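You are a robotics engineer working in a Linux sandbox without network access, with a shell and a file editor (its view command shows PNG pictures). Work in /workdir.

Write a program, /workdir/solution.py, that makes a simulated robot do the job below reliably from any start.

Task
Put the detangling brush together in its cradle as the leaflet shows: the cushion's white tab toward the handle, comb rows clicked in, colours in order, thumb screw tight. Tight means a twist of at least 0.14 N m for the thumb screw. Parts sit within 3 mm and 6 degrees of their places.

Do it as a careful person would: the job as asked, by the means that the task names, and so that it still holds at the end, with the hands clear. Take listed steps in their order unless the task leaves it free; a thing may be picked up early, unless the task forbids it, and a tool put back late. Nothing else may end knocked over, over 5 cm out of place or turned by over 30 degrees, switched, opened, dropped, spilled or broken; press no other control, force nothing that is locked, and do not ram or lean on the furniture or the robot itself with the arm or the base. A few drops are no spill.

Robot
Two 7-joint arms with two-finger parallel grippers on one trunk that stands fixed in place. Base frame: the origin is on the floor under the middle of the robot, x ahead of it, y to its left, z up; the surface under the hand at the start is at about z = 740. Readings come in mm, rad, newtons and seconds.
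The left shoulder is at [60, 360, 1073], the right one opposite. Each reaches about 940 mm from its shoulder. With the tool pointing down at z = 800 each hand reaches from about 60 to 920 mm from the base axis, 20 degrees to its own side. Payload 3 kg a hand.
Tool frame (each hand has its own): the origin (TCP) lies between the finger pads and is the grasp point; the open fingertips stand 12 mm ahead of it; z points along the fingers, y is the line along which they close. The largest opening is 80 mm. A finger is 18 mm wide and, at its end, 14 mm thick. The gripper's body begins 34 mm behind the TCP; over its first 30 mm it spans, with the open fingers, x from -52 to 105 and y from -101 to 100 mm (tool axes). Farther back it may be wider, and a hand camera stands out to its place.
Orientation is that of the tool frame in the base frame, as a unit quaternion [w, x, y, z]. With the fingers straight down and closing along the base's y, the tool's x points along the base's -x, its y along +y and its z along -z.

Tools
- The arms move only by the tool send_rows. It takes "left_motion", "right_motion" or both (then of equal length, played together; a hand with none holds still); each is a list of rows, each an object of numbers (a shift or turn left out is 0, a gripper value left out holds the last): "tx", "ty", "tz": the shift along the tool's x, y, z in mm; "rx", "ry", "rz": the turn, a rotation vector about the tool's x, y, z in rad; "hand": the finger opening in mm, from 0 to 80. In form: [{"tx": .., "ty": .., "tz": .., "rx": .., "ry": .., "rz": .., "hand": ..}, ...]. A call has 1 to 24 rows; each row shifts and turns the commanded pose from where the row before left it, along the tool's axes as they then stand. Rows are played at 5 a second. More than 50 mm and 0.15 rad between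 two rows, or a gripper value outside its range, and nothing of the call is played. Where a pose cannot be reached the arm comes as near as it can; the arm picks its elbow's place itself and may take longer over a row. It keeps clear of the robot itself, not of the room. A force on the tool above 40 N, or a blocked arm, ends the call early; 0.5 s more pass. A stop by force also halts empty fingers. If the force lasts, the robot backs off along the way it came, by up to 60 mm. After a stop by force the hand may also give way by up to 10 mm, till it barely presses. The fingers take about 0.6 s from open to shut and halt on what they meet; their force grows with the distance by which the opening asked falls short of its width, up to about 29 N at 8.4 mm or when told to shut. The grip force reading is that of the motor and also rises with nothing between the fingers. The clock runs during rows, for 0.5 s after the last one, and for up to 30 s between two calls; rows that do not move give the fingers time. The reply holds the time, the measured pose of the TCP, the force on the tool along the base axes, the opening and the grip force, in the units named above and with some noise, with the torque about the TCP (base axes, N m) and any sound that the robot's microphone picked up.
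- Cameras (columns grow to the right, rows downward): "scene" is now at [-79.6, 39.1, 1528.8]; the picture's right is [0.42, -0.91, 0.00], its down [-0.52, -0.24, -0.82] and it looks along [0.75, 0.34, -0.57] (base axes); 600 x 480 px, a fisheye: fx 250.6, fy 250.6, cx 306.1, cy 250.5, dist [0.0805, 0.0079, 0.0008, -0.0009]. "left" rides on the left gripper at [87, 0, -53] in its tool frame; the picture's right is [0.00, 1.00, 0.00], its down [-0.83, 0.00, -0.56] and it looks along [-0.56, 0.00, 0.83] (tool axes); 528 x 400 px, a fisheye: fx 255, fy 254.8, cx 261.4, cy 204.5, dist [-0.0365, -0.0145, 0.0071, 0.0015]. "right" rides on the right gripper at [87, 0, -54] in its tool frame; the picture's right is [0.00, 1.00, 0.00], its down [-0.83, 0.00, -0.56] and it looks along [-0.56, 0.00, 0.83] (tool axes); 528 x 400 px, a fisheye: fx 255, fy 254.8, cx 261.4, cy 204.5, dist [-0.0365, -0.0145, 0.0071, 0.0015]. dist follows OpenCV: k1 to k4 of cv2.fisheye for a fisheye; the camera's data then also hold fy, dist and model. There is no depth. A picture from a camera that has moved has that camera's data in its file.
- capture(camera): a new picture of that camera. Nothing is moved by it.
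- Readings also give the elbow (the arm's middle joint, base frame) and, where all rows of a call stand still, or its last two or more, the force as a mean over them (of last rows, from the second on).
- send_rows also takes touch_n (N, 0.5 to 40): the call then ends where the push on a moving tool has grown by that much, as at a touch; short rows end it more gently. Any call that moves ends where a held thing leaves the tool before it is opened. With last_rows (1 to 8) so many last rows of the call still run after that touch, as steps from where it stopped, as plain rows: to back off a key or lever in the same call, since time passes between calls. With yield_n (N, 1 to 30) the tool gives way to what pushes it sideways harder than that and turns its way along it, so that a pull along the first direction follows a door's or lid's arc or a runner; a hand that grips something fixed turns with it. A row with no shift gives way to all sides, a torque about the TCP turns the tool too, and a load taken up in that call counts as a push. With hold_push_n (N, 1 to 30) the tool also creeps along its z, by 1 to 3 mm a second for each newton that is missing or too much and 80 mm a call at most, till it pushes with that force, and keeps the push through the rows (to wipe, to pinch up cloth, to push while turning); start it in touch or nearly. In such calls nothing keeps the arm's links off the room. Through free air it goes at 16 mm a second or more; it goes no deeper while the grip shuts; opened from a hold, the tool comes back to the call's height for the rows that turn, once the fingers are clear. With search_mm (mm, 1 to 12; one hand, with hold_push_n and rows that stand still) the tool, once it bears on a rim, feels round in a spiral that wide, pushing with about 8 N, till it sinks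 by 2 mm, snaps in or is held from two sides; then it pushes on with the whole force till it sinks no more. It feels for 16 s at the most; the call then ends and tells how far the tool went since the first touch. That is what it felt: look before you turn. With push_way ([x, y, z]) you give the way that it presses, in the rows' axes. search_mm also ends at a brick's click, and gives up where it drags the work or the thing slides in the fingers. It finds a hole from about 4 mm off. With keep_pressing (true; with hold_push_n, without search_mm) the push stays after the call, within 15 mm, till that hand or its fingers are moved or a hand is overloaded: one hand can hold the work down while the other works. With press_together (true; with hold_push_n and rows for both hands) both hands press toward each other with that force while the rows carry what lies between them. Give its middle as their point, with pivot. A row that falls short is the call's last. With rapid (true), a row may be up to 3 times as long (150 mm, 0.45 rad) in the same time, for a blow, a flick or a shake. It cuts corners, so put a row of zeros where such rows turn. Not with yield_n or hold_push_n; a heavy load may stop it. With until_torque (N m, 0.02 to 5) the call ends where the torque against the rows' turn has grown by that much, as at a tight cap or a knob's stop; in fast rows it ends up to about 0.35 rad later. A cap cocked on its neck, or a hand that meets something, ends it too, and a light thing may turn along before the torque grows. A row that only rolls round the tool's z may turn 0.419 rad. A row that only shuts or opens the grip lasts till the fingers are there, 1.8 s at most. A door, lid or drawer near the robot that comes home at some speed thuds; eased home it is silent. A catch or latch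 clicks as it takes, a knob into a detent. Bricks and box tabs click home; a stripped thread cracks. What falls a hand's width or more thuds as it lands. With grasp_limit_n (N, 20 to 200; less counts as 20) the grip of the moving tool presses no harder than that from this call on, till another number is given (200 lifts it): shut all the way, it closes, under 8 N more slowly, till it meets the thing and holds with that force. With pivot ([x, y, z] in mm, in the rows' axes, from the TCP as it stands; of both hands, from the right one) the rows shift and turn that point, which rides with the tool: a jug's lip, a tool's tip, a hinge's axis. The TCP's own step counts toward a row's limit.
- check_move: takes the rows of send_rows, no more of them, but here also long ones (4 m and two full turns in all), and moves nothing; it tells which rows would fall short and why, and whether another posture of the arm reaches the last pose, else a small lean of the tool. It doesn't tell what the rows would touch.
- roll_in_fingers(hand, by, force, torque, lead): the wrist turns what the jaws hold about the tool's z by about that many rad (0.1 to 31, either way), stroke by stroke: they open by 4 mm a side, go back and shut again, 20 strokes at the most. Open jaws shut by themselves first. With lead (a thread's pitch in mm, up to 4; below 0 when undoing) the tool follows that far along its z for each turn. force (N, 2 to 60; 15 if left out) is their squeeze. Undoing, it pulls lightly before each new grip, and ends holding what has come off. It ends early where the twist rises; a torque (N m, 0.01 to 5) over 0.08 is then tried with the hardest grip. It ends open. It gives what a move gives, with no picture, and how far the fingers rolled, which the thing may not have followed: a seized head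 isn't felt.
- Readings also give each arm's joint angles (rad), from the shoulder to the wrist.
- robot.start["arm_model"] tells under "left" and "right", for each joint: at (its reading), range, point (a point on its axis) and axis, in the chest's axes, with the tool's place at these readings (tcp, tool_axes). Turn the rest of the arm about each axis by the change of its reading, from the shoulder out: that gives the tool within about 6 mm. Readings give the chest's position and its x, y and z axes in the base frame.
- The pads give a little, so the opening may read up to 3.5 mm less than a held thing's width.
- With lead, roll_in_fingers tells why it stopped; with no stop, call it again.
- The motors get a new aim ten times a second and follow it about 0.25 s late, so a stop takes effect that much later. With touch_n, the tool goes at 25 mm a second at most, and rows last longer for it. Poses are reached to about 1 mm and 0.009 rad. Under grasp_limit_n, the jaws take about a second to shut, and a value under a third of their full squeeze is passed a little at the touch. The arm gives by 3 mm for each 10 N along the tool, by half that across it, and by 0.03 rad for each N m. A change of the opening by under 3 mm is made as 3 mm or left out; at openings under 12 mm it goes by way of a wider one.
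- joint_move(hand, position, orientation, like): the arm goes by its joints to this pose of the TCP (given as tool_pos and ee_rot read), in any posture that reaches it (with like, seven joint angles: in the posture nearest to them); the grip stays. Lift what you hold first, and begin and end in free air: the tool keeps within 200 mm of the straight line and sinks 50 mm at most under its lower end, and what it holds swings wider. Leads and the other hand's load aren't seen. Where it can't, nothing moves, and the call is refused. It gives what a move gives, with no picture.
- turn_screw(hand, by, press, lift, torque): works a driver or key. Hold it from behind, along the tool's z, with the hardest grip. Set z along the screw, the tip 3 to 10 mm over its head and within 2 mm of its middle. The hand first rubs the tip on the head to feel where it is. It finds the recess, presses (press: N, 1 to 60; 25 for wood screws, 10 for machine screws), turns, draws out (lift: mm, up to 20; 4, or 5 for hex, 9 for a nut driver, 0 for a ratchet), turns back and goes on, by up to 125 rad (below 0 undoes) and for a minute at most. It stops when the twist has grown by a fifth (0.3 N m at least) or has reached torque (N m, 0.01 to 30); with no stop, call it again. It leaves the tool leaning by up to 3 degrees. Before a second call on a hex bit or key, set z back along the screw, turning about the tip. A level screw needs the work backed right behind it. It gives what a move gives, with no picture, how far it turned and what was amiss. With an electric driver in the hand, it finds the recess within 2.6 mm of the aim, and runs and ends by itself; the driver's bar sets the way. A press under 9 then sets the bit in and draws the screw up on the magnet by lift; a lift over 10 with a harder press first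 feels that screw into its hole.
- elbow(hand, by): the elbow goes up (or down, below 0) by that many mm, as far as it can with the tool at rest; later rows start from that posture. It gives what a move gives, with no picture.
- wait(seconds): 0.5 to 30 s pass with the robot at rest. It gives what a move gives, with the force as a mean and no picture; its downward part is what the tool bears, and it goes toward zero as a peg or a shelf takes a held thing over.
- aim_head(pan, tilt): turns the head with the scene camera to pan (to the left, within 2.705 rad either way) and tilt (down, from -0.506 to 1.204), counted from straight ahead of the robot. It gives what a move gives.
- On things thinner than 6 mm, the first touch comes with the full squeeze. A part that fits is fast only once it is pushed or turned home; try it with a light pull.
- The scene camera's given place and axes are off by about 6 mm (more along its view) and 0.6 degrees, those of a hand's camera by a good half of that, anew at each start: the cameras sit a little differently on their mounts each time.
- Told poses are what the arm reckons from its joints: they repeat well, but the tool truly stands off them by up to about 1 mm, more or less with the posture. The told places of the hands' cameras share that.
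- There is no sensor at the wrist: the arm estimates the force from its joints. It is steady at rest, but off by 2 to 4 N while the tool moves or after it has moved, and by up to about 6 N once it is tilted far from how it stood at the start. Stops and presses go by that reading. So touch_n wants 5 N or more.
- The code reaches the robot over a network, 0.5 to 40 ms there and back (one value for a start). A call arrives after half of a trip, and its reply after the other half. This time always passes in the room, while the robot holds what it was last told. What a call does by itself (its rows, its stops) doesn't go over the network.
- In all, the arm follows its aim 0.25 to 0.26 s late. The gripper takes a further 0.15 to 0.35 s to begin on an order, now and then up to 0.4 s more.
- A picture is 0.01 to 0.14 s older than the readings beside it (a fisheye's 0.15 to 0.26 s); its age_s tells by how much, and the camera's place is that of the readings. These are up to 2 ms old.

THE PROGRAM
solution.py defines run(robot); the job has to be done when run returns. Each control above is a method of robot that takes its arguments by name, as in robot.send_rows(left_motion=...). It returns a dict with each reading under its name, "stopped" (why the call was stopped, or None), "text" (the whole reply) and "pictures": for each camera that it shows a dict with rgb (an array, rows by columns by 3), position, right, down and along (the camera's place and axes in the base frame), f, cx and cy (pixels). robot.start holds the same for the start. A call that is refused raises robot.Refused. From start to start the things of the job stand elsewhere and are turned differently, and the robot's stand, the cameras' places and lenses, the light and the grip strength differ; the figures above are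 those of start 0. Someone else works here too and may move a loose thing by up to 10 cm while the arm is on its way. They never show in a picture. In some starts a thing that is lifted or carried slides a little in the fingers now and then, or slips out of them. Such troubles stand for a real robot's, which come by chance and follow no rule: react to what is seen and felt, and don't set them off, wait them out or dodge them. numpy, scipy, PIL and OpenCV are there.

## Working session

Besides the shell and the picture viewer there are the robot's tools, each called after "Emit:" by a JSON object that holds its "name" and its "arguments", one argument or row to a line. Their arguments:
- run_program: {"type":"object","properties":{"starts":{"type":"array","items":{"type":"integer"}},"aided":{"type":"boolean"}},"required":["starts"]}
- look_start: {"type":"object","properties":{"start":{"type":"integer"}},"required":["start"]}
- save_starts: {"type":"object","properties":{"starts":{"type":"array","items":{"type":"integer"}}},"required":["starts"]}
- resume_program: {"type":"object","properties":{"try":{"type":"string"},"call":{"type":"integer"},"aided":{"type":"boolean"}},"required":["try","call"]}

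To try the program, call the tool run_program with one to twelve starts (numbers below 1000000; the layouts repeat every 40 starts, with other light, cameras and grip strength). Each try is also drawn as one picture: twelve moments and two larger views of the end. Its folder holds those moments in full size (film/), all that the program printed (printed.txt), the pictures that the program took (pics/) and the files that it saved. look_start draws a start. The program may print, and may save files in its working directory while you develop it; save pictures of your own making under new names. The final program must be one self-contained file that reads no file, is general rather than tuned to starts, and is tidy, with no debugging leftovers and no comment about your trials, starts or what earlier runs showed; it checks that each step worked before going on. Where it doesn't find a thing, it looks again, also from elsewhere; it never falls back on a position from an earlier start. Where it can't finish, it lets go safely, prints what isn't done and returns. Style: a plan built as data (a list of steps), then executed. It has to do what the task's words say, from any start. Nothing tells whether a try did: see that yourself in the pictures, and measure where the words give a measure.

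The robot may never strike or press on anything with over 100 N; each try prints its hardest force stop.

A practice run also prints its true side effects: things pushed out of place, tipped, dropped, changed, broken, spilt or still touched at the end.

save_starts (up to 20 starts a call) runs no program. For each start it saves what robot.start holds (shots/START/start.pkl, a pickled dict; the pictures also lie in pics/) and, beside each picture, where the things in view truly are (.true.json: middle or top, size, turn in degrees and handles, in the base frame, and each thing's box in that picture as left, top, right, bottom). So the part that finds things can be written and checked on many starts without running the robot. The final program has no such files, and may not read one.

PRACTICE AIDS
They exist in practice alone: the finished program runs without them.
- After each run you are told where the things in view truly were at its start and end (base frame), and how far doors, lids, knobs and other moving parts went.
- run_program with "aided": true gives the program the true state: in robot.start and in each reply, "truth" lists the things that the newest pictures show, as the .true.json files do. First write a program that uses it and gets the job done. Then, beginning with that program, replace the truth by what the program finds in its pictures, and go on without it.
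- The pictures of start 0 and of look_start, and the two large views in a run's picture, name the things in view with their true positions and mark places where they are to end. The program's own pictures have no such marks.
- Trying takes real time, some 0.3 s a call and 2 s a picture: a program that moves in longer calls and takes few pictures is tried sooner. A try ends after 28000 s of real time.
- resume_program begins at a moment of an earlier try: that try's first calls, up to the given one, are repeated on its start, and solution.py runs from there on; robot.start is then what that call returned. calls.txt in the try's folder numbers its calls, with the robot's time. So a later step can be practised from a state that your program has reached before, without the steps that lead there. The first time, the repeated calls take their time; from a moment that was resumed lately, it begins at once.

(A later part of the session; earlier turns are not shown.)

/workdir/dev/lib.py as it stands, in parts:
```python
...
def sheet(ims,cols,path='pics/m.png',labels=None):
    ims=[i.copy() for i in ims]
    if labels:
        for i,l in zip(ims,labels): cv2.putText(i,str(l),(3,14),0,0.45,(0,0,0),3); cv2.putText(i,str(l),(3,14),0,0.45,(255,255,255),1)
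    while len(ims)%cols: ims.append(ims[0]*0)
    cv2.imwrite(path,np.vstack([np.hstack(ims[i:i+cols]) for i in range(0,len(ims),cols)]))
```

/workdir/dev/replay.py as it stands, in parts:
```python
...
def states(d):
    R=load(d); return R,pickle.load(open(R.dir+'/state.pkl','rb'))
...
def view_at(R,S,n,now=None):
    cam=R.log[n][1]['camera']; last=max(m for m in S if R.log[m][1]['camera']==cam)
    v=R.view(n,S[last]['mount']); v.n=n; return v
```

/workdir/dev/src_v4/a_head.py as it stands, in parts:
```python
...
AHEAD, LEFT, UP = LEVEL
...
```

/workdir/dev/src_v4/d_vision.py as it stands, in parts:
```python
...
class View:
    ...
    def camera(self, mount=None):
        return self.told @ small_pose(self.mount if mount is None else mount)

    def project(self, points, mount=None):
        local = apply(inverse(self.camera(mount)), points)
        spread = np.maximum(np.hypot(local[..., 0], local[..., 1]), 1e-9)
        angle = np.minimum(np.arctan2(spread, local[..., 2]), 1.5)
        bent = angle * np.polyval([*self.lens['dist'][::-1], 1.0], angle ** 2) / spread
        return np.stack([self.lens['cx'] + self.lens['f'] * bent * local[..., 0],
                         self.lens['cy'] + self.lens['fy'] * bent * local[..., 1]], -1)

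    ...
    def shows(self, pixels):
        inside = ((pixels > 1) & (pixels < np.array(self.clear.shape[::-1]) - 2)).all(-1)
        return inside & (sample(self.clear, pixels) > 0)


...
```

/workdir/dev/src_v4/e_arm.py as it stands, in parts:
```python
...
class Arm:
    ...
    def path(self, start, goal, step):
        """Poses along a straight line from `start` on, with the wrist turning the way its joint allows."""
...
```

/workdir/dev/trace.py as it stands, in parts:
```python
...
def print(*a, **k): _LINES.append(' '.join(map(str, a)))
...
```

Emit:
{"name": "run_program", "arguments": {
  "starts": [49,60,61,62,63,64,65,66,67,68,69,70],
  "aided": true
}}

```text
start 49: the program ran to its end; ended at 1311 s after 652 calls; force stops 0; side effects: none; picture: runs/026_start49/film.png
truly, at the start (base frame, mm): brush cushion middle [514.0, 123.0, 746.0], turned 104.0 degrees; brush frame middle [680.0, 107.0, 744.0], turned -20.0 degrees; red comb row middle [768.0, -159.0, 744.0], turned -155.0 degrees; orange comb row middle [786.0, 92.0, 744.0], turned -91.0 degrees; yellow comb row middle [534.0, -95.0, 748.0], turned 157.0 degrees; green comb row middle [772.0, -91.0, 744.0], turned 150.0 degrees; blue comb row middle [657.0, -20.0, 744.0], turned 147.0 degrees; thumb screw middle [780.0, -15.0, 751.0], turned 141.0 degrees; hair towel middle [702.0, 339.0, 761.0], its own corners [[778.0, 415.0, 743.0], [710.0, 358.0, 743.0], [563.0, 393.0, 778.0], [666.0, 216.0, 746.0]], 28% lying open; thumb nut middle [626.0, -372.0, 747.0], turned -90.0 degrees; thumb nut middle [566.0, -372.0, 747.0], turned -90.0 degrees; crank middle [723.0, -364.0, 759.0], turned -5.0 degrees; brush back middle [591.0, -88.0, 755.0], turned -90.0 degrees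; mill stand middle [631.0, -502.0, 810.0], turned -90.0 degrees; bridge bar middle [746.0, -502.0, 745.0], turned -87.0 degrees; mini blender base middle [739.0, 547.0, 782.0], turned -90.0 degrees
truly, at the end (base frame, mm): brush cushion middle [592.0, -33.0, 763.0], turned -90.0 degrees; brush frame middle [592.0, -43.0, 766.0], turned -90.0 degrees; red comb row middle [592.0, 1.0, 777.0], turned -89.0 degrees; orange comb row middle [592.0, -15.0, 777.0], turned -90.0 degrees; yellow comb row middle [592.0, -31.0, 777.0], turned -90.0 degrees; green comb row middle [592.0, -47.0, 777.0], turned -90.0 degrees; blue comb row middle [592.0, -63.0, 777.0], turned -90.0 degrees; thumb screw middle [592.0, -96.0, 769.0], turned -120.0 degrees; thumb nut middle [566.0, -372.0, 747.0], turned -90.0 degrees; mill stand middle [631.0, -502.0, 810.0], turned -90.0 degrees; thumb nut middle [626.0, -372.0, 747.0], turned -90.0 degrees; coarse sieve middle [566.0, -652.0, 753.0], turned -90.0 degrees
TIGHT 2 troubles

start 60: the program ran to its end; ended at 1164 s after 592 calls; force stops 0; side effects: none; picture: runs/026_start60/film.png
truly, at the start (base frame, mm): brush cushion middle [566.0, 90.0, 746.0], turned -103.0 degrees; brush frame middle [711.0, 98.0, 744.0], turned 160.0 degrees; red comb row middle [739.0, -231.0, 744.0], turned -116.0 degrees; orange comb row middle [657.0, -298.0, 744.0], turned -39.0 degrees; yellow comb row middle [795.0, -201.0, 744.0], turned 137.0 degrees; green comb row middle [779.0, 1.0, 744.0], turned 67.0 degrees; blue comb row middle [479.0, -36.0, 744.0], turned 146.0 degrees; thumb screw middle [704.0, -359.0, 751.0], turned -42.0 degrees; hair towel middle [702.0, 289.0, 761.0], its own corners [[778.0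, 365.0, 743.0], [710.0, 308.0, 743.0], [563.0, 343.0, 778.0], [666.0, 167.0, 746.0]], 28% lying open; thumb nut middle [566.0, -422.0, 747.0], turned -90.0 degrees; thumb nut middle [626.0, -422.0, 747.0], turned -90.0 degrees; mill stand middle [631.0, -552.0, 810.0], turned -90.0 degrees; crank middle [723.0, -413.0, 759.0], turned -5.0 degrees; mini blender base middle [739.0, 497.0, 782.0], turned -90.0 degrees; brush back middle [591.0, -138.0, 755.0], turned -90.0 degrees; leaflet middle [933.0, -82.0, 873.0], turned -90.0 degrees
truly, at the end (base frame, mm): brush cushion middle [591.0, -83.0, 763.0], turned -90.0 degrees; brush frame middle [592.0, -93.0, 766.0], turned -90.0 degrees; red comb row middle [591.0, -49.0, 777.0], turned -88.0 degrees; orange comb row middle [591.0, -65.0, 777.0], turned -91.0 degrees; yellow comb row middle [591.0, -81.0, 777.0], turned -90.0 degrees; green comb row middle [591.0, -97.0, 777.0], turned -89.0 degrees; blue comb row middle [591.0, -113.0, 777.0], turned -89.0 degrees; thumb screw middle [591.0, -145.0, 769.0], turned -96.0 degrees; thumb nut middle [566.0, -422.0, 747.0], turned -90.0 degrees; thumb nut middle [626.0, -422.0, 747.0], turned -90.0 degrees; mill stand middle [631.0, -552.0, 810.0], turned -90.0 degrees
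TIGHT 0 troubles

start 61: the program ran to its end; ended at 1216 s after 619 calls; force stops 0; side effects: none; picture: runs/026_start61/film.png
truly, at the start (base frame, mm): brush cushion middle [500.0, 107.0, 746.0], turned -18.0 degrees; brush frame middle [761.0, 124.0, 744.0], turned 100.0 degrees; red comb row middle [767.0, -43.0, 744.0], turned 7.0 degrees; orange comb row middle [775.0, -135.0, 744.0], turned 30.0 degrees; yellow comb row middle [671.0, -261.0, 744.0], turned 38.0 degrees; green comb row middle [741.0, -244.0, 744.0], turned -99.0 degrees; blue comb row middle [668.0, 84.0, 744.0], turned -120.0 degrees; thumb screw middle [654.0, -30.0, 751.0], turned 68.0 degrees; hair towel middle [701.0, 339.0, 761.0], its own corners [[778.0, 415.0, 743.0], [710.0, 358.0, 743.0], [563.0, 393.0, 778.0], [666.0, 217.0, 746.0]], 28% lying open; thumb nut middle [566.0, -372.0, 747.0], turned -90.0 degrees; thumb nut middle [626.0, -372.0, 747.0], turned -90.0 degrees; crank middle [723.0, -363.0, 759.0], turned -5.0 degrees; mill stand middle [631.0, -502.0, 810.0], turned -90.0 degrees; brush back middle [591.0, -88.0, 755.0], turned -90.0 degrees; mini blender base middle [739.0, 547.0, 782.0], turned -90.0 degrees; bridge bar middle [746.0, -502.0, 745.0], turned -87.0 degrees
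truly, at the end (base frame, mm): brush cushion middle [590.0, -34.0, 763.0], turned -90.0 degrees; brush frame middle [591.0, -44.0, 766.0], turned -90.0 degrees; red comb row middle [590.0, 0.0, 777.0], turned -89.0 degrees; orange comb row middle [590.0, -16.0, 777.0], turned -89.0 degrees; yellow comb row middle [590.0, -32.0, 777.0], turned -90.0 degrees; green comb row middle [591.0, -48.0, 777.0], turned -89.0 degrees; blue comb row middle [591.0, -64.0, 777.0], turned -91.0 degrees; thumb screw middle [591.0, -96.0, 769.0], turned -94.0 degrees; thumb nut middle [566.0, -372.0, 747.0], turned -90.0 degrees; mill stand middle [631.0, -502.0, 810.0], turned -90.0 degrees; thumb nut middle [626.0, -372.0, 747.0], turned -90.0 degrees; coarse sieve middle [566.0, -652.0, 753.0], turned -90.0 degrees
TIGHT 0 troubles

start 62: the program ran to its end; ended at 1229 s after 612 calls; force stops 0; side effects: none; picture: runs/026_start62/film.png
truly, at the start (base frame, mm): brush cushion middle [425.0, 163.0, 746.0], turned -159.0 degrees; brush frame middle [727.0, 250.0, 744.0], turned -163.0 degrees; red comb row middle [463.0, 13.0, 744.0], turned 164.0 degrees; orange comb row middle [666.0, -19.0, 744.0], turned -173.0 degrees; yellow comb row middle [783.0, -68.0, 744.0], turned 9.0 degrees; green comb row middle [796.0, 148.0, 744.0], turned 4.0 degrees; blue comb row middle [654.0, -189.0, 744.0], turned 145.0 degrees; thumb screw middle [562.0, -139.0, 751.0], turned 123.0 degrees; brush back middle [591.0, 12.0, 755.0], turned -90.0 degrees; thumb nut middle [566.0, -272.0, 747.0], turned -90.0 degrees; hair towel middle [701.0, 439.0, 761.0], its own corners [[778.0, 515.0, 743.0], [710.0, 458.0, 743.0], [563.0, 493.0, 778.0], [666.0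, 317.0, 746.0]], 28% lying open; thumb nut middle [626.0, -272.0, 747.0], turned -90.0 degrees; mill stand middle [631.0, -402.0, 810.0], turned -90.0 degrees; crank middle [723.0, -263.0, 759.0], turned -5.0 degrees; leaflet middle [933.0, 68.0, 873.0], turned -90.0 degrees; bridge bar middle [746.0, -402.0, 745.0], turned -87.0 degrees
truly, at the end (base frame, mm): brush cushion middle [591.0, 67.0, 763.0], turned -90.0 degrees; brush frame middle [590.0, 57.0, 766.0], turned -90.0 degrees; red comb row middle [590.0, 101.0, 777.0], turned -89.0 degrees; orange comb row middle [590.0, 85.0, 777.0], turned -90.0 degrees; yellow comb row middle [591.0, 69.0, 777.0], turned -89.0 degrees; green comb row middle [591.0, 53.0, 777.0], turned -90.0 degrees; blue comb row middle [591.0, 37.0, 777.0], turned -90.0 degrees; thumb screw middle [591.0, 5.0, 769.0], turned -74.0 degrees; coarse sieve middle [566.0, -552.0, 753.0], turned -90.0 degrees; mill stand middle [631.0, -402.0, 810.0], turned -90.0 degrees; thumb nut middle [566.0, -272.0, 747.0], turned -90.0 degrees; fine sieve middle [656.0, -552.0, 753.0], turned -90.0 degrees; thumb nut middle [626.0, -272.0, 747.0], turned -90.0 degrees
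TIGHT 1 troubles

start 63: the program ran to its end; ended at 1268 s after 604 calls; force stops 0; side effects: none; picture: runs/026_start63/film.png
truly, at the start (base frame, mm): brush cushion middle [513.0, 195.0, 746.0], turned -40.0 degrees; brush frame middle [673.0, 176.0, 744.0], turned 12.0 degrees; red comb row middle [658.0, -222.0, 744.0], turned -4.0 degrees; orange comb row middle [747.0, 81.0, 747.0], turned 0.0 degrees; yellow comb row middle [776.0, 163.0, 744.0], turned 103.0 degrees; green comb row middle [446.0, -46.0, 744.0], turned 23.0 degrees; blue comb row middle [679.0, 17.0, 745.0], turned 177.0 degrees; thumb screw middle [788.0, 0.0, 751.0], turned -6.0 degrees; thumb nut middle [566.0, -322.0, 747.0], turned -90.0 degrees; thumb nut middle [626.0, -322.0, 747.0], turned -90.0 degrees; brush back middle [591.0, -38.0, 755.0], turned -90.0 degrees; crank middle [723.0, -314.0, 759.0], turned -5.0 degrees; mill stand middle [631.0, -452.0, 810.0], turned -90.0 degrees; hair towel middle [702.0, 389.0, 761.0], its own corners [[778.0, 465.0, 743.0], [710.0, 408.0, 743.0], [563.0, 443.0, 778.0], [666.0, 266.0, 746.0]], 28% lying open; bridge bar middle [746.0, -452.0, 745.0], turned -87.0 degrees; leaflet middle [918.0, 19.0, 873.0], turned -89.0 degrees
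truly, at the end (base frame, mm): brush cushion middle [590.0, 16.0, 763.0], turned -90.0 degrees; brush frame middle [590.0, 6.0, 766.0], turned -90.0 degrees; red comb row middle [590.0, 50.0, 777.0], turned -89.0 degrees; orange comb row middle [590.0, 34.0, 777.0], turned -90.0 degrees; yellow comb row middle [590.0, 18.0, 777.0], turned -90.0 degrees; green comb row middle [590.0, 2.0, 777.0], turned -89.0 degrees; blue comb row middle [590.0, -14.0, 777.0], turned -90.0 degrees; thumb screw middle [591.0, -46.0, 769.0], turned -116.0 degrees; thumb nut middle [566.0, -322.0, 747.0], turned -90.0 degrees; coarse sieve middle [566.0, -602.0, 753.0], turned -90.0 degrees; mill stand middle [631.0, -452.0, 810.0], turned -90.0 degrees; thumb nut middle [626.0, -322.0, 747.0], turned -90.0 degrees
TIGHT 0 troubles

start 64: the program ran to its end; ended at 1187 s after 583 calls; force stops 0; side effects: none; picture: runs/026_start64/film.png
truly, at the start (base frame, mm): brush cushion middle [501.0, 42.0, 746.0], turned -69.0 degrees; brush frame middle [797.0, 162.0, 744.0], turned 114.0 degrees; red comb row middle [710.0, -121.0, 744.0], turned -38.0 degrees; orange comb row middle [816.0, -224.0, 744.0], turned -67.0 degrees; yellow comb row middle [705.0, -201.0, 744.0], turned -126.0 degrees; green comb row middle [780.0, -149.0, 744.0], turned -157.0 degrees; blue comb row middle [679.0, 206.0, 744.0], turned -165.0 degrees; thumb screw middle [761.0, -5.0, 755.0], turned 159.0 degrees; thumb nut middle [616.0, -322.0, 747.0], turned -90.0 degrees; thumb nut middle [676.0, -322.0, 747.0], turned -90.0 degrees; brush back middle [641.0, -38.0, 755.0], turned -90.0 degrees; crank middle [773.0, -313.0, 759.0], turned -5.0 degrees; mill stand middle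 [681.0, -452.0, 810.0], turned -90.0 degrees; hair towel middle [751.0, 389.0, 761.0], its own corners [[828.0, 465.0, 743.0], [760.0, 408.0, 743.0], [613.0, 443.0, 778.0], [716.0, 267.0, 746.0]], 28% lying open; bridge bar middle [796.0, -452.0, 745.0], turned -87.0 degrees
truly, at the end (base frame, mm): brush cushion middle [640.0, 16.0, 763.0], turned -90.0 degrees; brush frame middle [640.0, 6.0, 766.0], turned -90.0 degrees; red comb row middle [640.0, 50.0, 777.0], turned -90.0 degrees; orange comb row middle [640.0, 34.0, 777.0], turned -90.0 degrees; yellow comb row middle [640.0, 18.0, 777.0], turned -89.0 degrees; green comb row middle [640.0, 2.0, 777.0], turned -91.0 degrees; blue comb row middle [640.0, -14.0, 777.0], turned -89.0 degrees; thumb screw middle [641.0, -46.0, 769.0], turned -118.0 degrees; thumb nut middle [616.0, -322.0, 747.0], turned -90.0 degrees; coarse sieve middle [616.0, -602.0, 753.0], turned -90.0 degrees; mill stand middle [681.0, -452.0, 810.0], turned -90.0 degrees
TIGHT 0 troubles

start 65: the program ran to its end; ended at 1292 s after 650 calls; force stops 0; side effects: none; picture: runs/026_start65/film.png
truly, at the start (base frame, mm): brush cushion middle [409.0, 97.0, 746.0], turned -79.0 degrees; brush frame middle [725.0, 241.0, 744.0], turned -16.0 degrees; red comb row middle [789.0, 18.0, 744.0], turned 78.0 degrees; orange comb row middle [684.0, 205.0, 747.0], turned -65.0 degrees; yellow comb row middle [585.0, -205.0, 744.0], turned -57.0 degrees; green comb row middle [667.0, -119.0, 744.0], turned -75.0 degrees; blue comb row middle [761.0, 154.0, 744.0], turned -10.0 degrees; thumb screw middle [751.0, -91.0, 751.0], turned -81.0 degrees; thumb nut middle [566.0, -272.0, 747.0], turned -90.0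 degrees; thumb nut middle [626.0, -272.0, 747.0], turned -90.0 degrees; mill stand middle [631.0, -402.0, 810.0], turned -90.0 degrees; crank middle [723.0, -263.0, 759.0], turned -5.0 degrees; hair towel middle [701.0, 439.0, 761.0], its own corners [[778.0, 515.0, 743.0], [710.0, 458.0, 743.0], [563.0, 493.0, 778.0], [666.0, 317.0, 746.0]], 28% lying open; bridge bar middle [746.0, -402.0, 745.0], turned -87.0 degrees; brush back middle [591.0, 12.0, 755.0], turned -90.0 degrees; coarse sieve middle [566.0, -552.0, 753.0], turned -90.0 degrees
truly, at the end (base frame, mm): brush cushion middle [591.0, 67.0, 763.0], turned -90.0 degrees; brush frame middle [592.0, 57.0, 766.0], turned -90.0 degrees; red comb row middle [591.0, 101.0, 777.0], turned -90.0 degrees; orange comb row middle [591.0, 85.0, 777.0], turned -90.0 degrees; yellow comb row middle [591.0, 69.0, 777.0], turned -91.0 degrees; green comb row middle [591.0, 53.0, 777.0], turned -90.0 degrees; blue comb row middle [591.0, 37.0, 777.0], turned -90.0 degrees; thumb screw middle [591.0, 5.0, 769.0], turned -82.0 degrees; coarse sieve middle [566.0, -552.0, 753.0], turned -90.0 degrees; mill stand middle [631.0, -402.0, 810.0], turned -90.0 degrees; thumb nut middle [566.0, -272.0, 747.0], turned -90.0 degrees; fine sieve middle [656.0, -552.0, 753.0], turned -90.0 degrees; thumb nut middle [626.0, -272.0, 747.0], turned -90.0 degrees
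TIGHT 2 troubles

start 66: the program ran to its end; ended at 1342 s after 696 calls; force stops 0; side effects: none; picture: runs/026_start66/film.png
truly, at the start (base frame, mm): brush cushion middle [478.0, 80.0, 746.0], turned -159.0 degrees; brush frame middle [739.0, 89.0, 744.0], turned -18.0 degrees; red comb row middle [676.0, -356.0, 744.0], turned 101.0 degrees; orange comb row middle [784.0, -84.0, 744.0], turned -9.0 degrees; yellow comb row middle [447.0, -97.0, 744.0], turned 140.0 degrees; green comb row middle [777.0, -244.0, 744.0], turned 19.0 degrees; blue comb row middle [733.0, 88.0, 744.0], turned -115.0 degrees; thumb screw middle [794.0, 0.0, 751.0], turned -162.0 degrees; thumb nut middle [626.0, -422.0, 747.0], turned -90.0 degrees; thumb nut middle [566.0, -422.0, 747.0], turned -90.0 degrees; crank middle [723.0, -413.0, 759.0], turned -5.0 degrees; brush back middle [591.0, -138.0, 755.0], turned -90.0 degrees; mill stand middle [631.0, -552.0, 810.0], turned -90.0 degrees; hair towel middle [702.0, 289.0, 761.0], its own corners [[778.0, 365.0, 743.0], [710.0, 308.0, 743.0], [563.0, 343.0, 778.0], [666.0, 167.0, 746.0]], 28% lying open; bridge bar middle [746.0, -552.0, 745.0], turned -87.0 degrees
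truly, at the end (base frame, mm): brush cushion middle [590.0, -83.0, 763.0], turned -90.0 degrees; brush frame middle [591.0, -93.0, 766.0], turned -90.0 degrees; red comb row middle [590.0, -49.0, 777.0], turned -90.0 degrees; orange comb row middle [590.0, -65.0, 777.0], turned -90.0 degrees; yellow comb row middle [590.0, -81.0, 777.0], turned -91.0 degrees; green comb row middle [590.0, -97.0, 777.0], turned -90.0 degrees; blue comb row middle [590.0, -113.0, 777.0], turned -90.0 degrees; thumb screw middle [591.0, -145.0, 769.0], turned -102.0 degrees; thumb nut middle [566.0, -422.0, 747.0], turned -90.0 degrees; thumb nut middle [626.0, -422.0, 747.0], turned -90.0 degrees; mill stand middle [631.0, -552.0, 810.0], turned -90.0 degrees
TIGHT 3 troubles

start 67: the program ran to its end; ended at 1154 s after 581 calls; force stops 0; side effects: none; picture: runs/026_start67/film.png
truly, at the start (base frame, mm): brush cushion middle [426.0, -27.0, 746.0], turned 107.0 degrees; brush frame middle [656.0, 55.0, 744.0], turned 5.0 degrees; red comb row middle [688.0, -339.0, 744.0], turned 160.0 degrees; orange comb row middle [740.0, 22.0, 744.0], turned -154.0 degrees; yellow comb row middle [526.0, -15.0, 744.0], turned -6.0 degrees; green comb row middle [698.0, -408.0, 744.0], turned 17.0 degrees; blue comb row middle [668.0, -109.0, 745.0], turned 161.0 degrees; thumb screw middle [766.0, -91.0, 751.0], turned -91.0 degrees; thumb nut middle [566.0, -472.0, 747.0], turned -90.0 degrees; thumb nut middle [626.0, -472.0, 747.0], turned -90.0 degrees; hair towel middle [702.0, 239.0, 761.0], its own corners [[778.0, 315.0, 743.0], [710.0, 258.0, 743.0], [563.0, 293.0, 778.0], [666.0, 117.0, 746.0]], 28% lying open; crank middle [723.0, -463.0,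 759.0], turned -5.0 degrees; brush back middle [591.0, -188.0, 755.0], turned -90.0 degrees; mill stand middle [631.0, -602.0, 810.0], turned -90.0 degrees; bridge bar middle [746.0, -602.0, 745.0], turned -87.0 degrees; mini blender base middle [739.0, 447.0, 782.0], turned -90.0 degrees
truly, at the end (base frame, mm): brush cushion middle [590.0, -135.0, 763.0], turned -90.0 degrees; brush frame middle [591.0, -144.0, 766.0], turned -90.0 degrees; red comb row middle [590.0, -100.0, 777.0], turned -89.0 degrees; orange comb row middle [590.0, -116.0, 777.0], turned -90.0 degrees; yellow comb row middle [590.0, -132.0, 777.0], turned -90.0 degrees; green comb row middle [590.0, -148.0, 777.0], turned -90.0 degrees; blue comb row middle [591.0, -164.0, 777.0], turned -90.0 degrees; thumb screw middle [591.0, -196.0, 769.0], turned -141.0 degrees; thumb nut middle [566.0, -472.0, 747.0], turned -90.0 degrees; thumb nut middle [626.0, -472.0, 747.0], turned -90.0 degrees; mill stand middle [631.0, -602.0, 810.0], turned -90.0 degrees
TIGHT 0 troubles

start 68: the program ran to its end; ended at 1233 s after 610 calls; force stops 0; side effects: none; picture: runs/026_start68/film.png
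truly, at the start (base frame, mm): brush cushion middle [592.0, 239.0, 746.0], turned -98.0 degrees; brush frame middle [706.0, 248.0, 744.0], turned -17.0 degrees; red comb row middle [786.0, 125.0, 744.0], turned 71.0 degrees; orange comb row middle [802.0, 21.0, 744.0], turned -106.0 degrees; yellow comb row middle [741.0, -19.0, 748.0], turned 64.0 degrees; green comb row middle [501.0, 47.0, 744.0], turned -65.0 degrees; blue comb row middle [741.0, -163.0, 744.0], turned 51.0 degrees; thumb screw middle [723.0, -102.0, 751.0], turned 70.0 degrees; thumb nut middle [566.0, -272.0, 747.0], turned -90.0 degrees; thumb nut middle [626.0, -272.0, 747.0], turned -90.0 degrees; crank middle [723.0, -264.0, 759.0], turned -5.0 degrees; mill stand middle [631.0, -402.0, 810.0], turned -90.0 degrees; bridge bar middle [746.0, -402.0, 745.0], turned -87.0 degrees; brush back middle [591.0, 12.0, 755.0], turned -90.0 degrees; coarse sieve middle [566.0, -552.0, 753.0], turned -90.0 degrees; fine sieve middle [656.0, -552.0, 753.0], turned -90.0 degrees
truly, at the end (base frame, mm): brush cushion middle [591.0, 66.0, 763.0], turned -90.0 degrees; brush frame middle [591.0, 55.0, 766.0], turned -90.0 degrees; red comb row middle [591.0, 100.0, 777.0], turned -90.0 degrees; orange comb row middle [591.0, 84.0, 777.0], turned -90.0 degrees; yellow comb row middle [591.0, 68.0, 777.0], turned -90.0 degrees; green comb row middle [591.0, 52.0, 777.0], turned -90.0 degrees; blue comb row middle [591.0, 36.0, 777.0], turned -90.0 degrees; thumb screw middle [591.0, 4.0, 769.0], turned -92.0 degrees; coarse sieve middle [566.0, -552.0, 753.0], turned -90.0 degrees; mill stand middle [631.0, -402.0, 810.0], turned -90.0 degrees; thumb nut middle [566.0, -272.0, 747.0], turned -90.0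 degrees; fine sieve middle [656.0, -552.0, 753.0], turned -90.0 degrees; thumb nut middle [626.0, -272.0, 747.0], turned -90.0 degrees
TIGHT 0 troubles

start 69: the program ran to its end; ended at 1225 s after 620 calls; force stops 0; side effects: none; picture: runs/026_start69/film.png
truly, at the start (base frame, mm): brush cushion middle [477.0, 108.0, 746.0], turned -146.0 degrees; brush frame middle [645.0, 96.0, 744.0], turned 6.0 degrees; red comb row middle [543.0, -236.0, 744.0], turned 23.0 degrees; orange comb row middle [698.0, -244.0, 744.0], turned -165.0 degrees; yellow comb row middle [782.0, -274.0, 744.0], turned 43.0 degrees; green comb row middle [772.0, 138.0, 744.0], turned -62.0 degrees; blue comb row middle [785.0, 29.0, 744.0], turned -7.0 degrees; thumb screw middle [586.0, -321.0, 751.0], turned 33.0 degrees; thumb nut middle [566.0, -372.0, 747.0], turned -90.0 degrees; thumb nut middle [626.0, -372.0, 747.0], turned -90.0 degrees; mill stand middle [631.0, -502.0, 810.0], turned -90.0 degrees; crank middle [723.0, -363.0, 759.0], turned -5.0 degrees; bridge bar middle [746.0, -502.0, 745.0], turned -87.0 degrees; brush back middle [591.0, -88.0, 755.0], turned -90.0 degrees; hair towel middle [701.0, 339.0, 761.0], its own corners [[778.0, 415.0, 743.0], [710.0, 358.0, 743.0], [563.0, 393.0, 778.0], [666.0, 217.0, 746.0]], 28% lying open; coarse sieve middle [566.0, -652.0, 753.0], turned -90.0 degrees
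truly, at the end (base frame, mm): brush cushion middle [591.0, -33.0, 763.0], turned -90.0 degrees; brush frame middle [591.0, -43.0, 766.0], turned -90.0 degrees; red comb row middle [591.0, 1.0, 777.0], turned -89.0 degrees; orange comb row middle [591.0, -15.0, 777.0], turned -90.0 degrees; yellow comb row middle [591.0, -31.0, 777.0], turned -91.0 degrees; green comb row middle [591.0, -47.0, 777.0], turned -90.0 degrees; blue comb row middle [591.0, -63.0, 777.0], turned -90.0 degrees; thumb screw middle [591.0, -95.0, 769.0], turned -119.0 degrees; thumb nut middle [566.0, -372.0, 747.0], turned -90.0 degrees; mill stand middle [631.0, -502.0, 810.0], turned -90.0 degrees; thumb nut middle [626.0, -372.0, 747.0], turned -90.0 degrees; coarse sieve middle [566.0, -652.0, 753.0], turned -90.0 degrees
TIGHT 1 troubles

start 70: the program ran to its end; ended at 1334 s after 663 calls; force stops 0; side effects: none; picture: runs/026_start70/film.png
truly, at the start (base frame, mm): brush cushion middle [484.0, 56.0, 746.0], turned -90.0 degrees; brush frame middle [576.0, 247.0, 744.0], turned 15.0 degrees; red comb row middle [702.0, 136.0, 745.0], turned 115.0 degrees; orange comb row middle [780.0, 88.0, 744.0], turned 110.0 degrees; yellow comb row middle [733.0, 272.0, 744.0], turned -23.0 degrees; green comb row middle [733.0, -148.0, 744.0], turned -19.0 degrees; blue comb row middle [592.0, -158.0, 744.0], turned -5.0 degrees; thumb screw middle [662.0, 13.0, 751.0], turned 27.0 degrees; hair towel middle [701.0, 439.0, 761.0], its own corners [[778.0, 515.0, 743.0], [710.0, 458.0, 743.0], [563.0, 493.0, 778.0], [666.0, 317.0, 746.0]], 28% lying open; brush back middle [591.0, 12.0, 755.0], turned -90.0 degrees; thumb nut middle [566.0, -272.0,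 747.0], turned -90.0 degrees; thumb nut middle [626.0, -272.0, 747.0], turned -90.0 degrees; crank middle [723.0, -263.0, 759.0], turned -5.0 degrees; mill stand middle [631.0, -402.0, 810.0], turned -90.0 degrees
truly, at the end (base frame, mm): brush cushion middle [591.0, 66.0, 763.0], turned -90.0 degrees; brush frame middle [591.0, 57.0, 766.0], turned -90.0 degrees; red comb row middle [591.0, 101.0, 777.0], turned -90.0 degrees; orange comb row middle [591.0, 85.0, 777.0], turned -90.0 degrees; yellow comb row middle [591.0, 69.0, 777.0], turned -90.0 degrees; green comb row middle [591.0, 53.0, 777.0], turned -89.0 degrees; blue comb row middle [591.0, 37.0, 777.0], turned -90.0 degrees; thumb screw middle [591.0, 5.0, 769.0], turned -51.0 degrees; coarse sieve middle [566.0, -552.0, 753.0], turned -90.0 degrees; mill stand middle [631.0, -402.0, 810.0], turned -90.0 degrees; thumb nut middle [566.0, -272.0, 747.0], turned -90.0 degrees; fine sieve middle [656.0, -552.0, 753.0], turned -90.0 degrees; thumb nut middle [626.0, -272.0, 747.0], turned -90.0 degrees
TIGHT 1 troubles
```

```bash
cd /workdir; cat dev/troubles.sh; dev/troubles.sh 026
```

```text
#!/bin/bash
for d in /workdir/runs/$1_start*; do echo "${d##*start}: $(tail -1 $d/trace.txt) replans $(grep -c REPLAN $d/trace.txt)"; grep -v "^[# ]" $d/trace.txt | grep -v "^END" | sed 's/; the commanded pose.*//; s/stopped in row [0-9]* ([a-z]* hand): //; s/^Not done.*/Not done/' | uniq -c | cut -c4-150; done
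49: END calls 652 t 1311 cpu 186 replans 2
   1 click the blue comb row in: the right arm was stopped: the held thing left the tool
   1 lay the frame on: the right arm was stopped: the held thing left the tool
   1 The brush is together and its screw is tight.
60: END calls 592 t 1164 cpu 152 replans 2
   1 The brush is together and its screw is tight.
61: END calls 619 t 1216 cpu 151 replans 3
   1 The brush is together and its screw is tight.
62: END calls 612 t 1229 cpu 154 replans 1
   1 click the orange comb row in: the orange row has slid in the fingers
   1 The brush is together and its screw is tight.
63: END calls 604 t 1268 cpu 180 replans 3
   1 The brush is together and its screw is tight.
64: END calls 583 t 1187 cpu 150 replans 1
   1 The brush is together and its screw is tight.
65: END calls 650 t 1292 cpu 193 replans 3
   2 click the red comb row in: the right arm was stopped: the held thing left the tool
   1 The brush is together and its screw is tight.
66: END calls 696 t 1342 cpu 191 replans 4
   1 click the red comb row in: the right arm was stopped: the held thing left the tool
   2 click the yellow comb row in: the right arm was stopped: the held thing left the tool
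   1 The brush is together and its screw is tight.
67: END calls 581 t 1154 cpu 170 replans 2
   1 The brush is together and its screw is tight.
68: END calls 610 t 1233 cpu 173 replans 3
   1 The brush is together and its screw is tight.
69: END calls 620 t 1224 cpu 150 replans 0
   1 click the yellow comb row in: the right arm was stopped: the held thing left the tool
   1 The brush is together and its screw is tight.
70: END calls 663 t 1334 cpu 165 replans 2
   1 set the thumb screw in its hole: the right arm was stopped: the held thing left the tool
   1 The brush is together and its screw is tight.
```

```bash
cd /workdir && for d in runs/02[356]_start*; do awk -v d=${d##*/} '/approach/ && /^#/ {a=$0} /pick ->/ {p=$0} /send_rows/ && /left the tool/ {split(a,x," "); print d, x[1],x[4],x[6],x[7],x[9],x[10],x[11], "|", p, "|", substr($0,7,110)}' $d/trace.txt; done | cut -c1-220
```

```text
023_start45 #74 fit w41 m5.0 0 cushion [404.1 |    #84 pick -> op 38.3 | #86 send_rows {} [515.9, 112.5, 808.7] F [-2.0, -2.6, 0.8] op 0.0 ['stopped in row 5 (right hand): the held th
023_start45 #101 fit w41 m5.0 0 cushion [444.3 |    #113 pick -> op 38.3 | #115 send_rows {} [590.3, 69.4, 817.3] F [-1.7, -2.8, -0.5] op 0.0 ['stopped in row 5 (right hand): the held t
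023_start46 #111 shift w32.5 m5.0 0 red row |    #120 pick -> op 32.2 | #122 send_rows {} [482.8, -214.4, 788.9] F [-1.8, 2.6, -2.0] op 0.0 ['stopped in row 9 (right hand): the held 
023_start77 #310 shift w36.5 m5.0 0 green row |    #317 pick -> op 36.3 | #321 send_rows {'touch_n': 6.0} [422.5, -215.0, 761.7] F [0.8, -0.2, -0.3] op 0.0 ['stopped in row 6 (right ha
023_start79 #278 shift w36.5 m5.0 0 yellow row |    #285 pick -> op 36.1 | #287 send_rows {} [496.5, -95.7, 821.7] F [-0.5, 1.6, 1.0] op 0.0 ['stopped in row 21 (left hand): the held th
023_start79 #509 shift w12 m5.0 0 thumb screw |    #518 pick -> op 11.7 | #522 send_rows {'touch_n': 6.0} [473.4, -103.7, 776.0] F [0.3, -0.3, 0.2] op 0.0 ['stopped in row 8 (right han
025_start51 #71 fit w41 m5.0 0 cushion [455. |    #78 pick -> op 38.4 | #80 send_rows {} [482.5, -14.4, 801.0] F [-0.4, 1.0, 0.2] op 28.3 ['stopped in row 5 (right hand): the held th
025_start52 #173 shift w36.5 m5.0 0 orange row |    #181 pick -> op 36.2 | #182 send_rows {} [720.1, -101.7, 792.0] F [0.4, 0.3, 1.8] op 16.5 ['stopped in row 3 (right hand): the held t
025_start52 #497 shift w21.2 m5.0 0 thumb screw |    #505 pick -> op 20.9 | #507 send_rows {} [504.0, -118.8, 849.1] F [-0.2, -0.5, -0.7] op 0.0 ['stopped in row 24 (left hand): the held
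025_start53 #105 shift w32.5 m5.0 0 red row |    #113 pick -> op 32.1 | #115 send_rows {} [589.5, -66.2, 798.6] F [1.2, -1.1, 0.9] op 0.0 ['stopped in row 6 (left hand): the held thi
025_start53 #391 shift w36.5 m5.0 20 blue row |    #399 pick -> op 36.0 | #401 send_rows {} [571.5, -276.5, 792.7] F [1.5, -0.2, -1.0] op 0.0 ['stopped in row 4 (right hand): the held 
025_start53 #477 fit w56 m5.0 0 frame [662.5 |    #484 pick -> op 54.7 | #485 send_rows {} [669.4, 61.1, 822.6] F [0.4, 1.5, -0.3] op 44.7 ['stopped in row 5 (right hand): the held th
025_start57 #504 shift w12 m3.5 30 thumb screw |    #512 pick -> op 11.6 | #514 send_rows {} [499.9, -61.5, 806.7] F [1.1, 0.2, -0.3] op 0.0 ['stopped in row 21 (right hand): the held t
026_start49 #410 fit w36.5 m5.0 0 blue row |    #419 pick -> op 36.3 | #420 send_rows {} [422.2, -164.9, 819.7] F [2.3, -0.4, -0.2] op 18.3 ['stopped in row 4 (right hand): the held
026_start49 #469 fit w56 m5.0 0 frame [680.5 |    #481 pick -> op 55.2 | #482 send_rows {} [673.7, 108.6, 816.5] F [0.6, 1.2, -4.6] op 7.3 ['stopped in row 5 (right hand): the held th
026_start65 #106 shift w32.5 m5.0 20 red row |    #114 pick -> op 32.1 | #116 send_rows {} [566.2, -30.3, 799.4] F [-0.6, 1.7, 0.2] op 0.0 ['stopped in row 17 (right hand): the held t
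026_start65 #132 shift w36.5 m5.0 0 red row |    #139 pick -> op 36.3 | #142 send_rows {} [431.1, -63.0, 791.1] F [1.2, 0.6, 1.5] op 0.0 ['stopped in row 6 (right hand): the held thi
026_start66 #118 shift w36.5 m5.0 0 red row |    #125 pick -> op 36.1 | #128 send_rows {} [423.9, -252.9, 789.4] F [2.3, -2.5, 0.1] op 25.8 ['stopped in row 1 (right hand): the held 
026_start66 #307 shift w36.5 m5.0 0 yellow row |    #314 pick -> op 36.1 | #316 send_rows {} [429.2, -176.0, 768.1] F [1.9, -1.4, 0.6] op 0.0 ['stopped in row 21 (right hand): the held 
026_start66 #330 shift w36.5 m5.0 0 yellow row |    #337 pick -> op 36.1 | #340 send_rows {'touch_n': 8.0} [422.2, -213.3, 768.0] F [1.5, -1.9, 0.3] op 25.8 ['stopped in row 1 (right ha
026_start69 #233 shift w32.5 m5.0 20 yellow row |    #241 pick -> op 32.0 | #243 send_rows {} [625.4, -224.6, 792.3] F [1.1, 0.4, 0.0] op 0.0 ['stopped in row 9 (right hand): the held th
026_start70 #518 fit w21.2 m5.0 55 thumb screw |    #527 pick -> op 20.5 | #528 send_rows {} [424.9, -49.6, 815.1] F [0.3, 2.4, -2.1] op 0.0 ['stopped in row 4 (right hand): the held th
```

```bash
cd /workdir && cat > dev/leaflets.py <<'E'
from replay import *
best={}
for d in sorted(glob.glob('/workdir/runs/02[0-9]_start*')):
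    if os.path.exists(d+'/state.pkl') and '024' not in d: best[int(d.split('start')[1])%40]=d
print(sorted(set(range(40))-set(best)))
ims=[];labs=[]
for k in sorted(best):
    R,S=states(best[k]); ns=sorted(S); s=S[ns[-1]]
    foot,way=s['leaflet']; foot=np.append(foot,s['table']); way=np.append(way,0)
    up=way*np.sin(np.radians(33))+UP*np.cos(np.radians(33)); right=np.cross(way,UP)
    g=foot+np.arange(-200,260,0.8)[None,:,None]*right+np.arange(200,-5,-0.8)[:,None,None]*up
    out=None
    for n in ns[:22]:
        v=view_at(R,S,n); px=v.project(g); ok=v.shows(px)
        sc=ok.mean()/np.linalg.norm(v.camera()[:3,3]-g[len(g)//2,g.shape[1]//2])
        if out is None or sc>out[0]: out=(sc,cv2.remap(np.clip(v.rgb,0,255).astype(np.uint8)[...,::-1].copy(),px[...,0].astype(np.float32),px[...,1].astype(np.float32),cv2.INTER_CUBIC))
    ims.append(cv2.resize(out[1],None,fx=0.68,fy=0.68,interpolation=cv2.INTER_AREA)); labs.append(str(k))
sheet(ims[:20],4,'pics/m.png',labs[:20]); sheet(ims[20:],4,'pics/m2.png',labs[20:])
E
./py dev/leaflets.py
```

```text
[]
```

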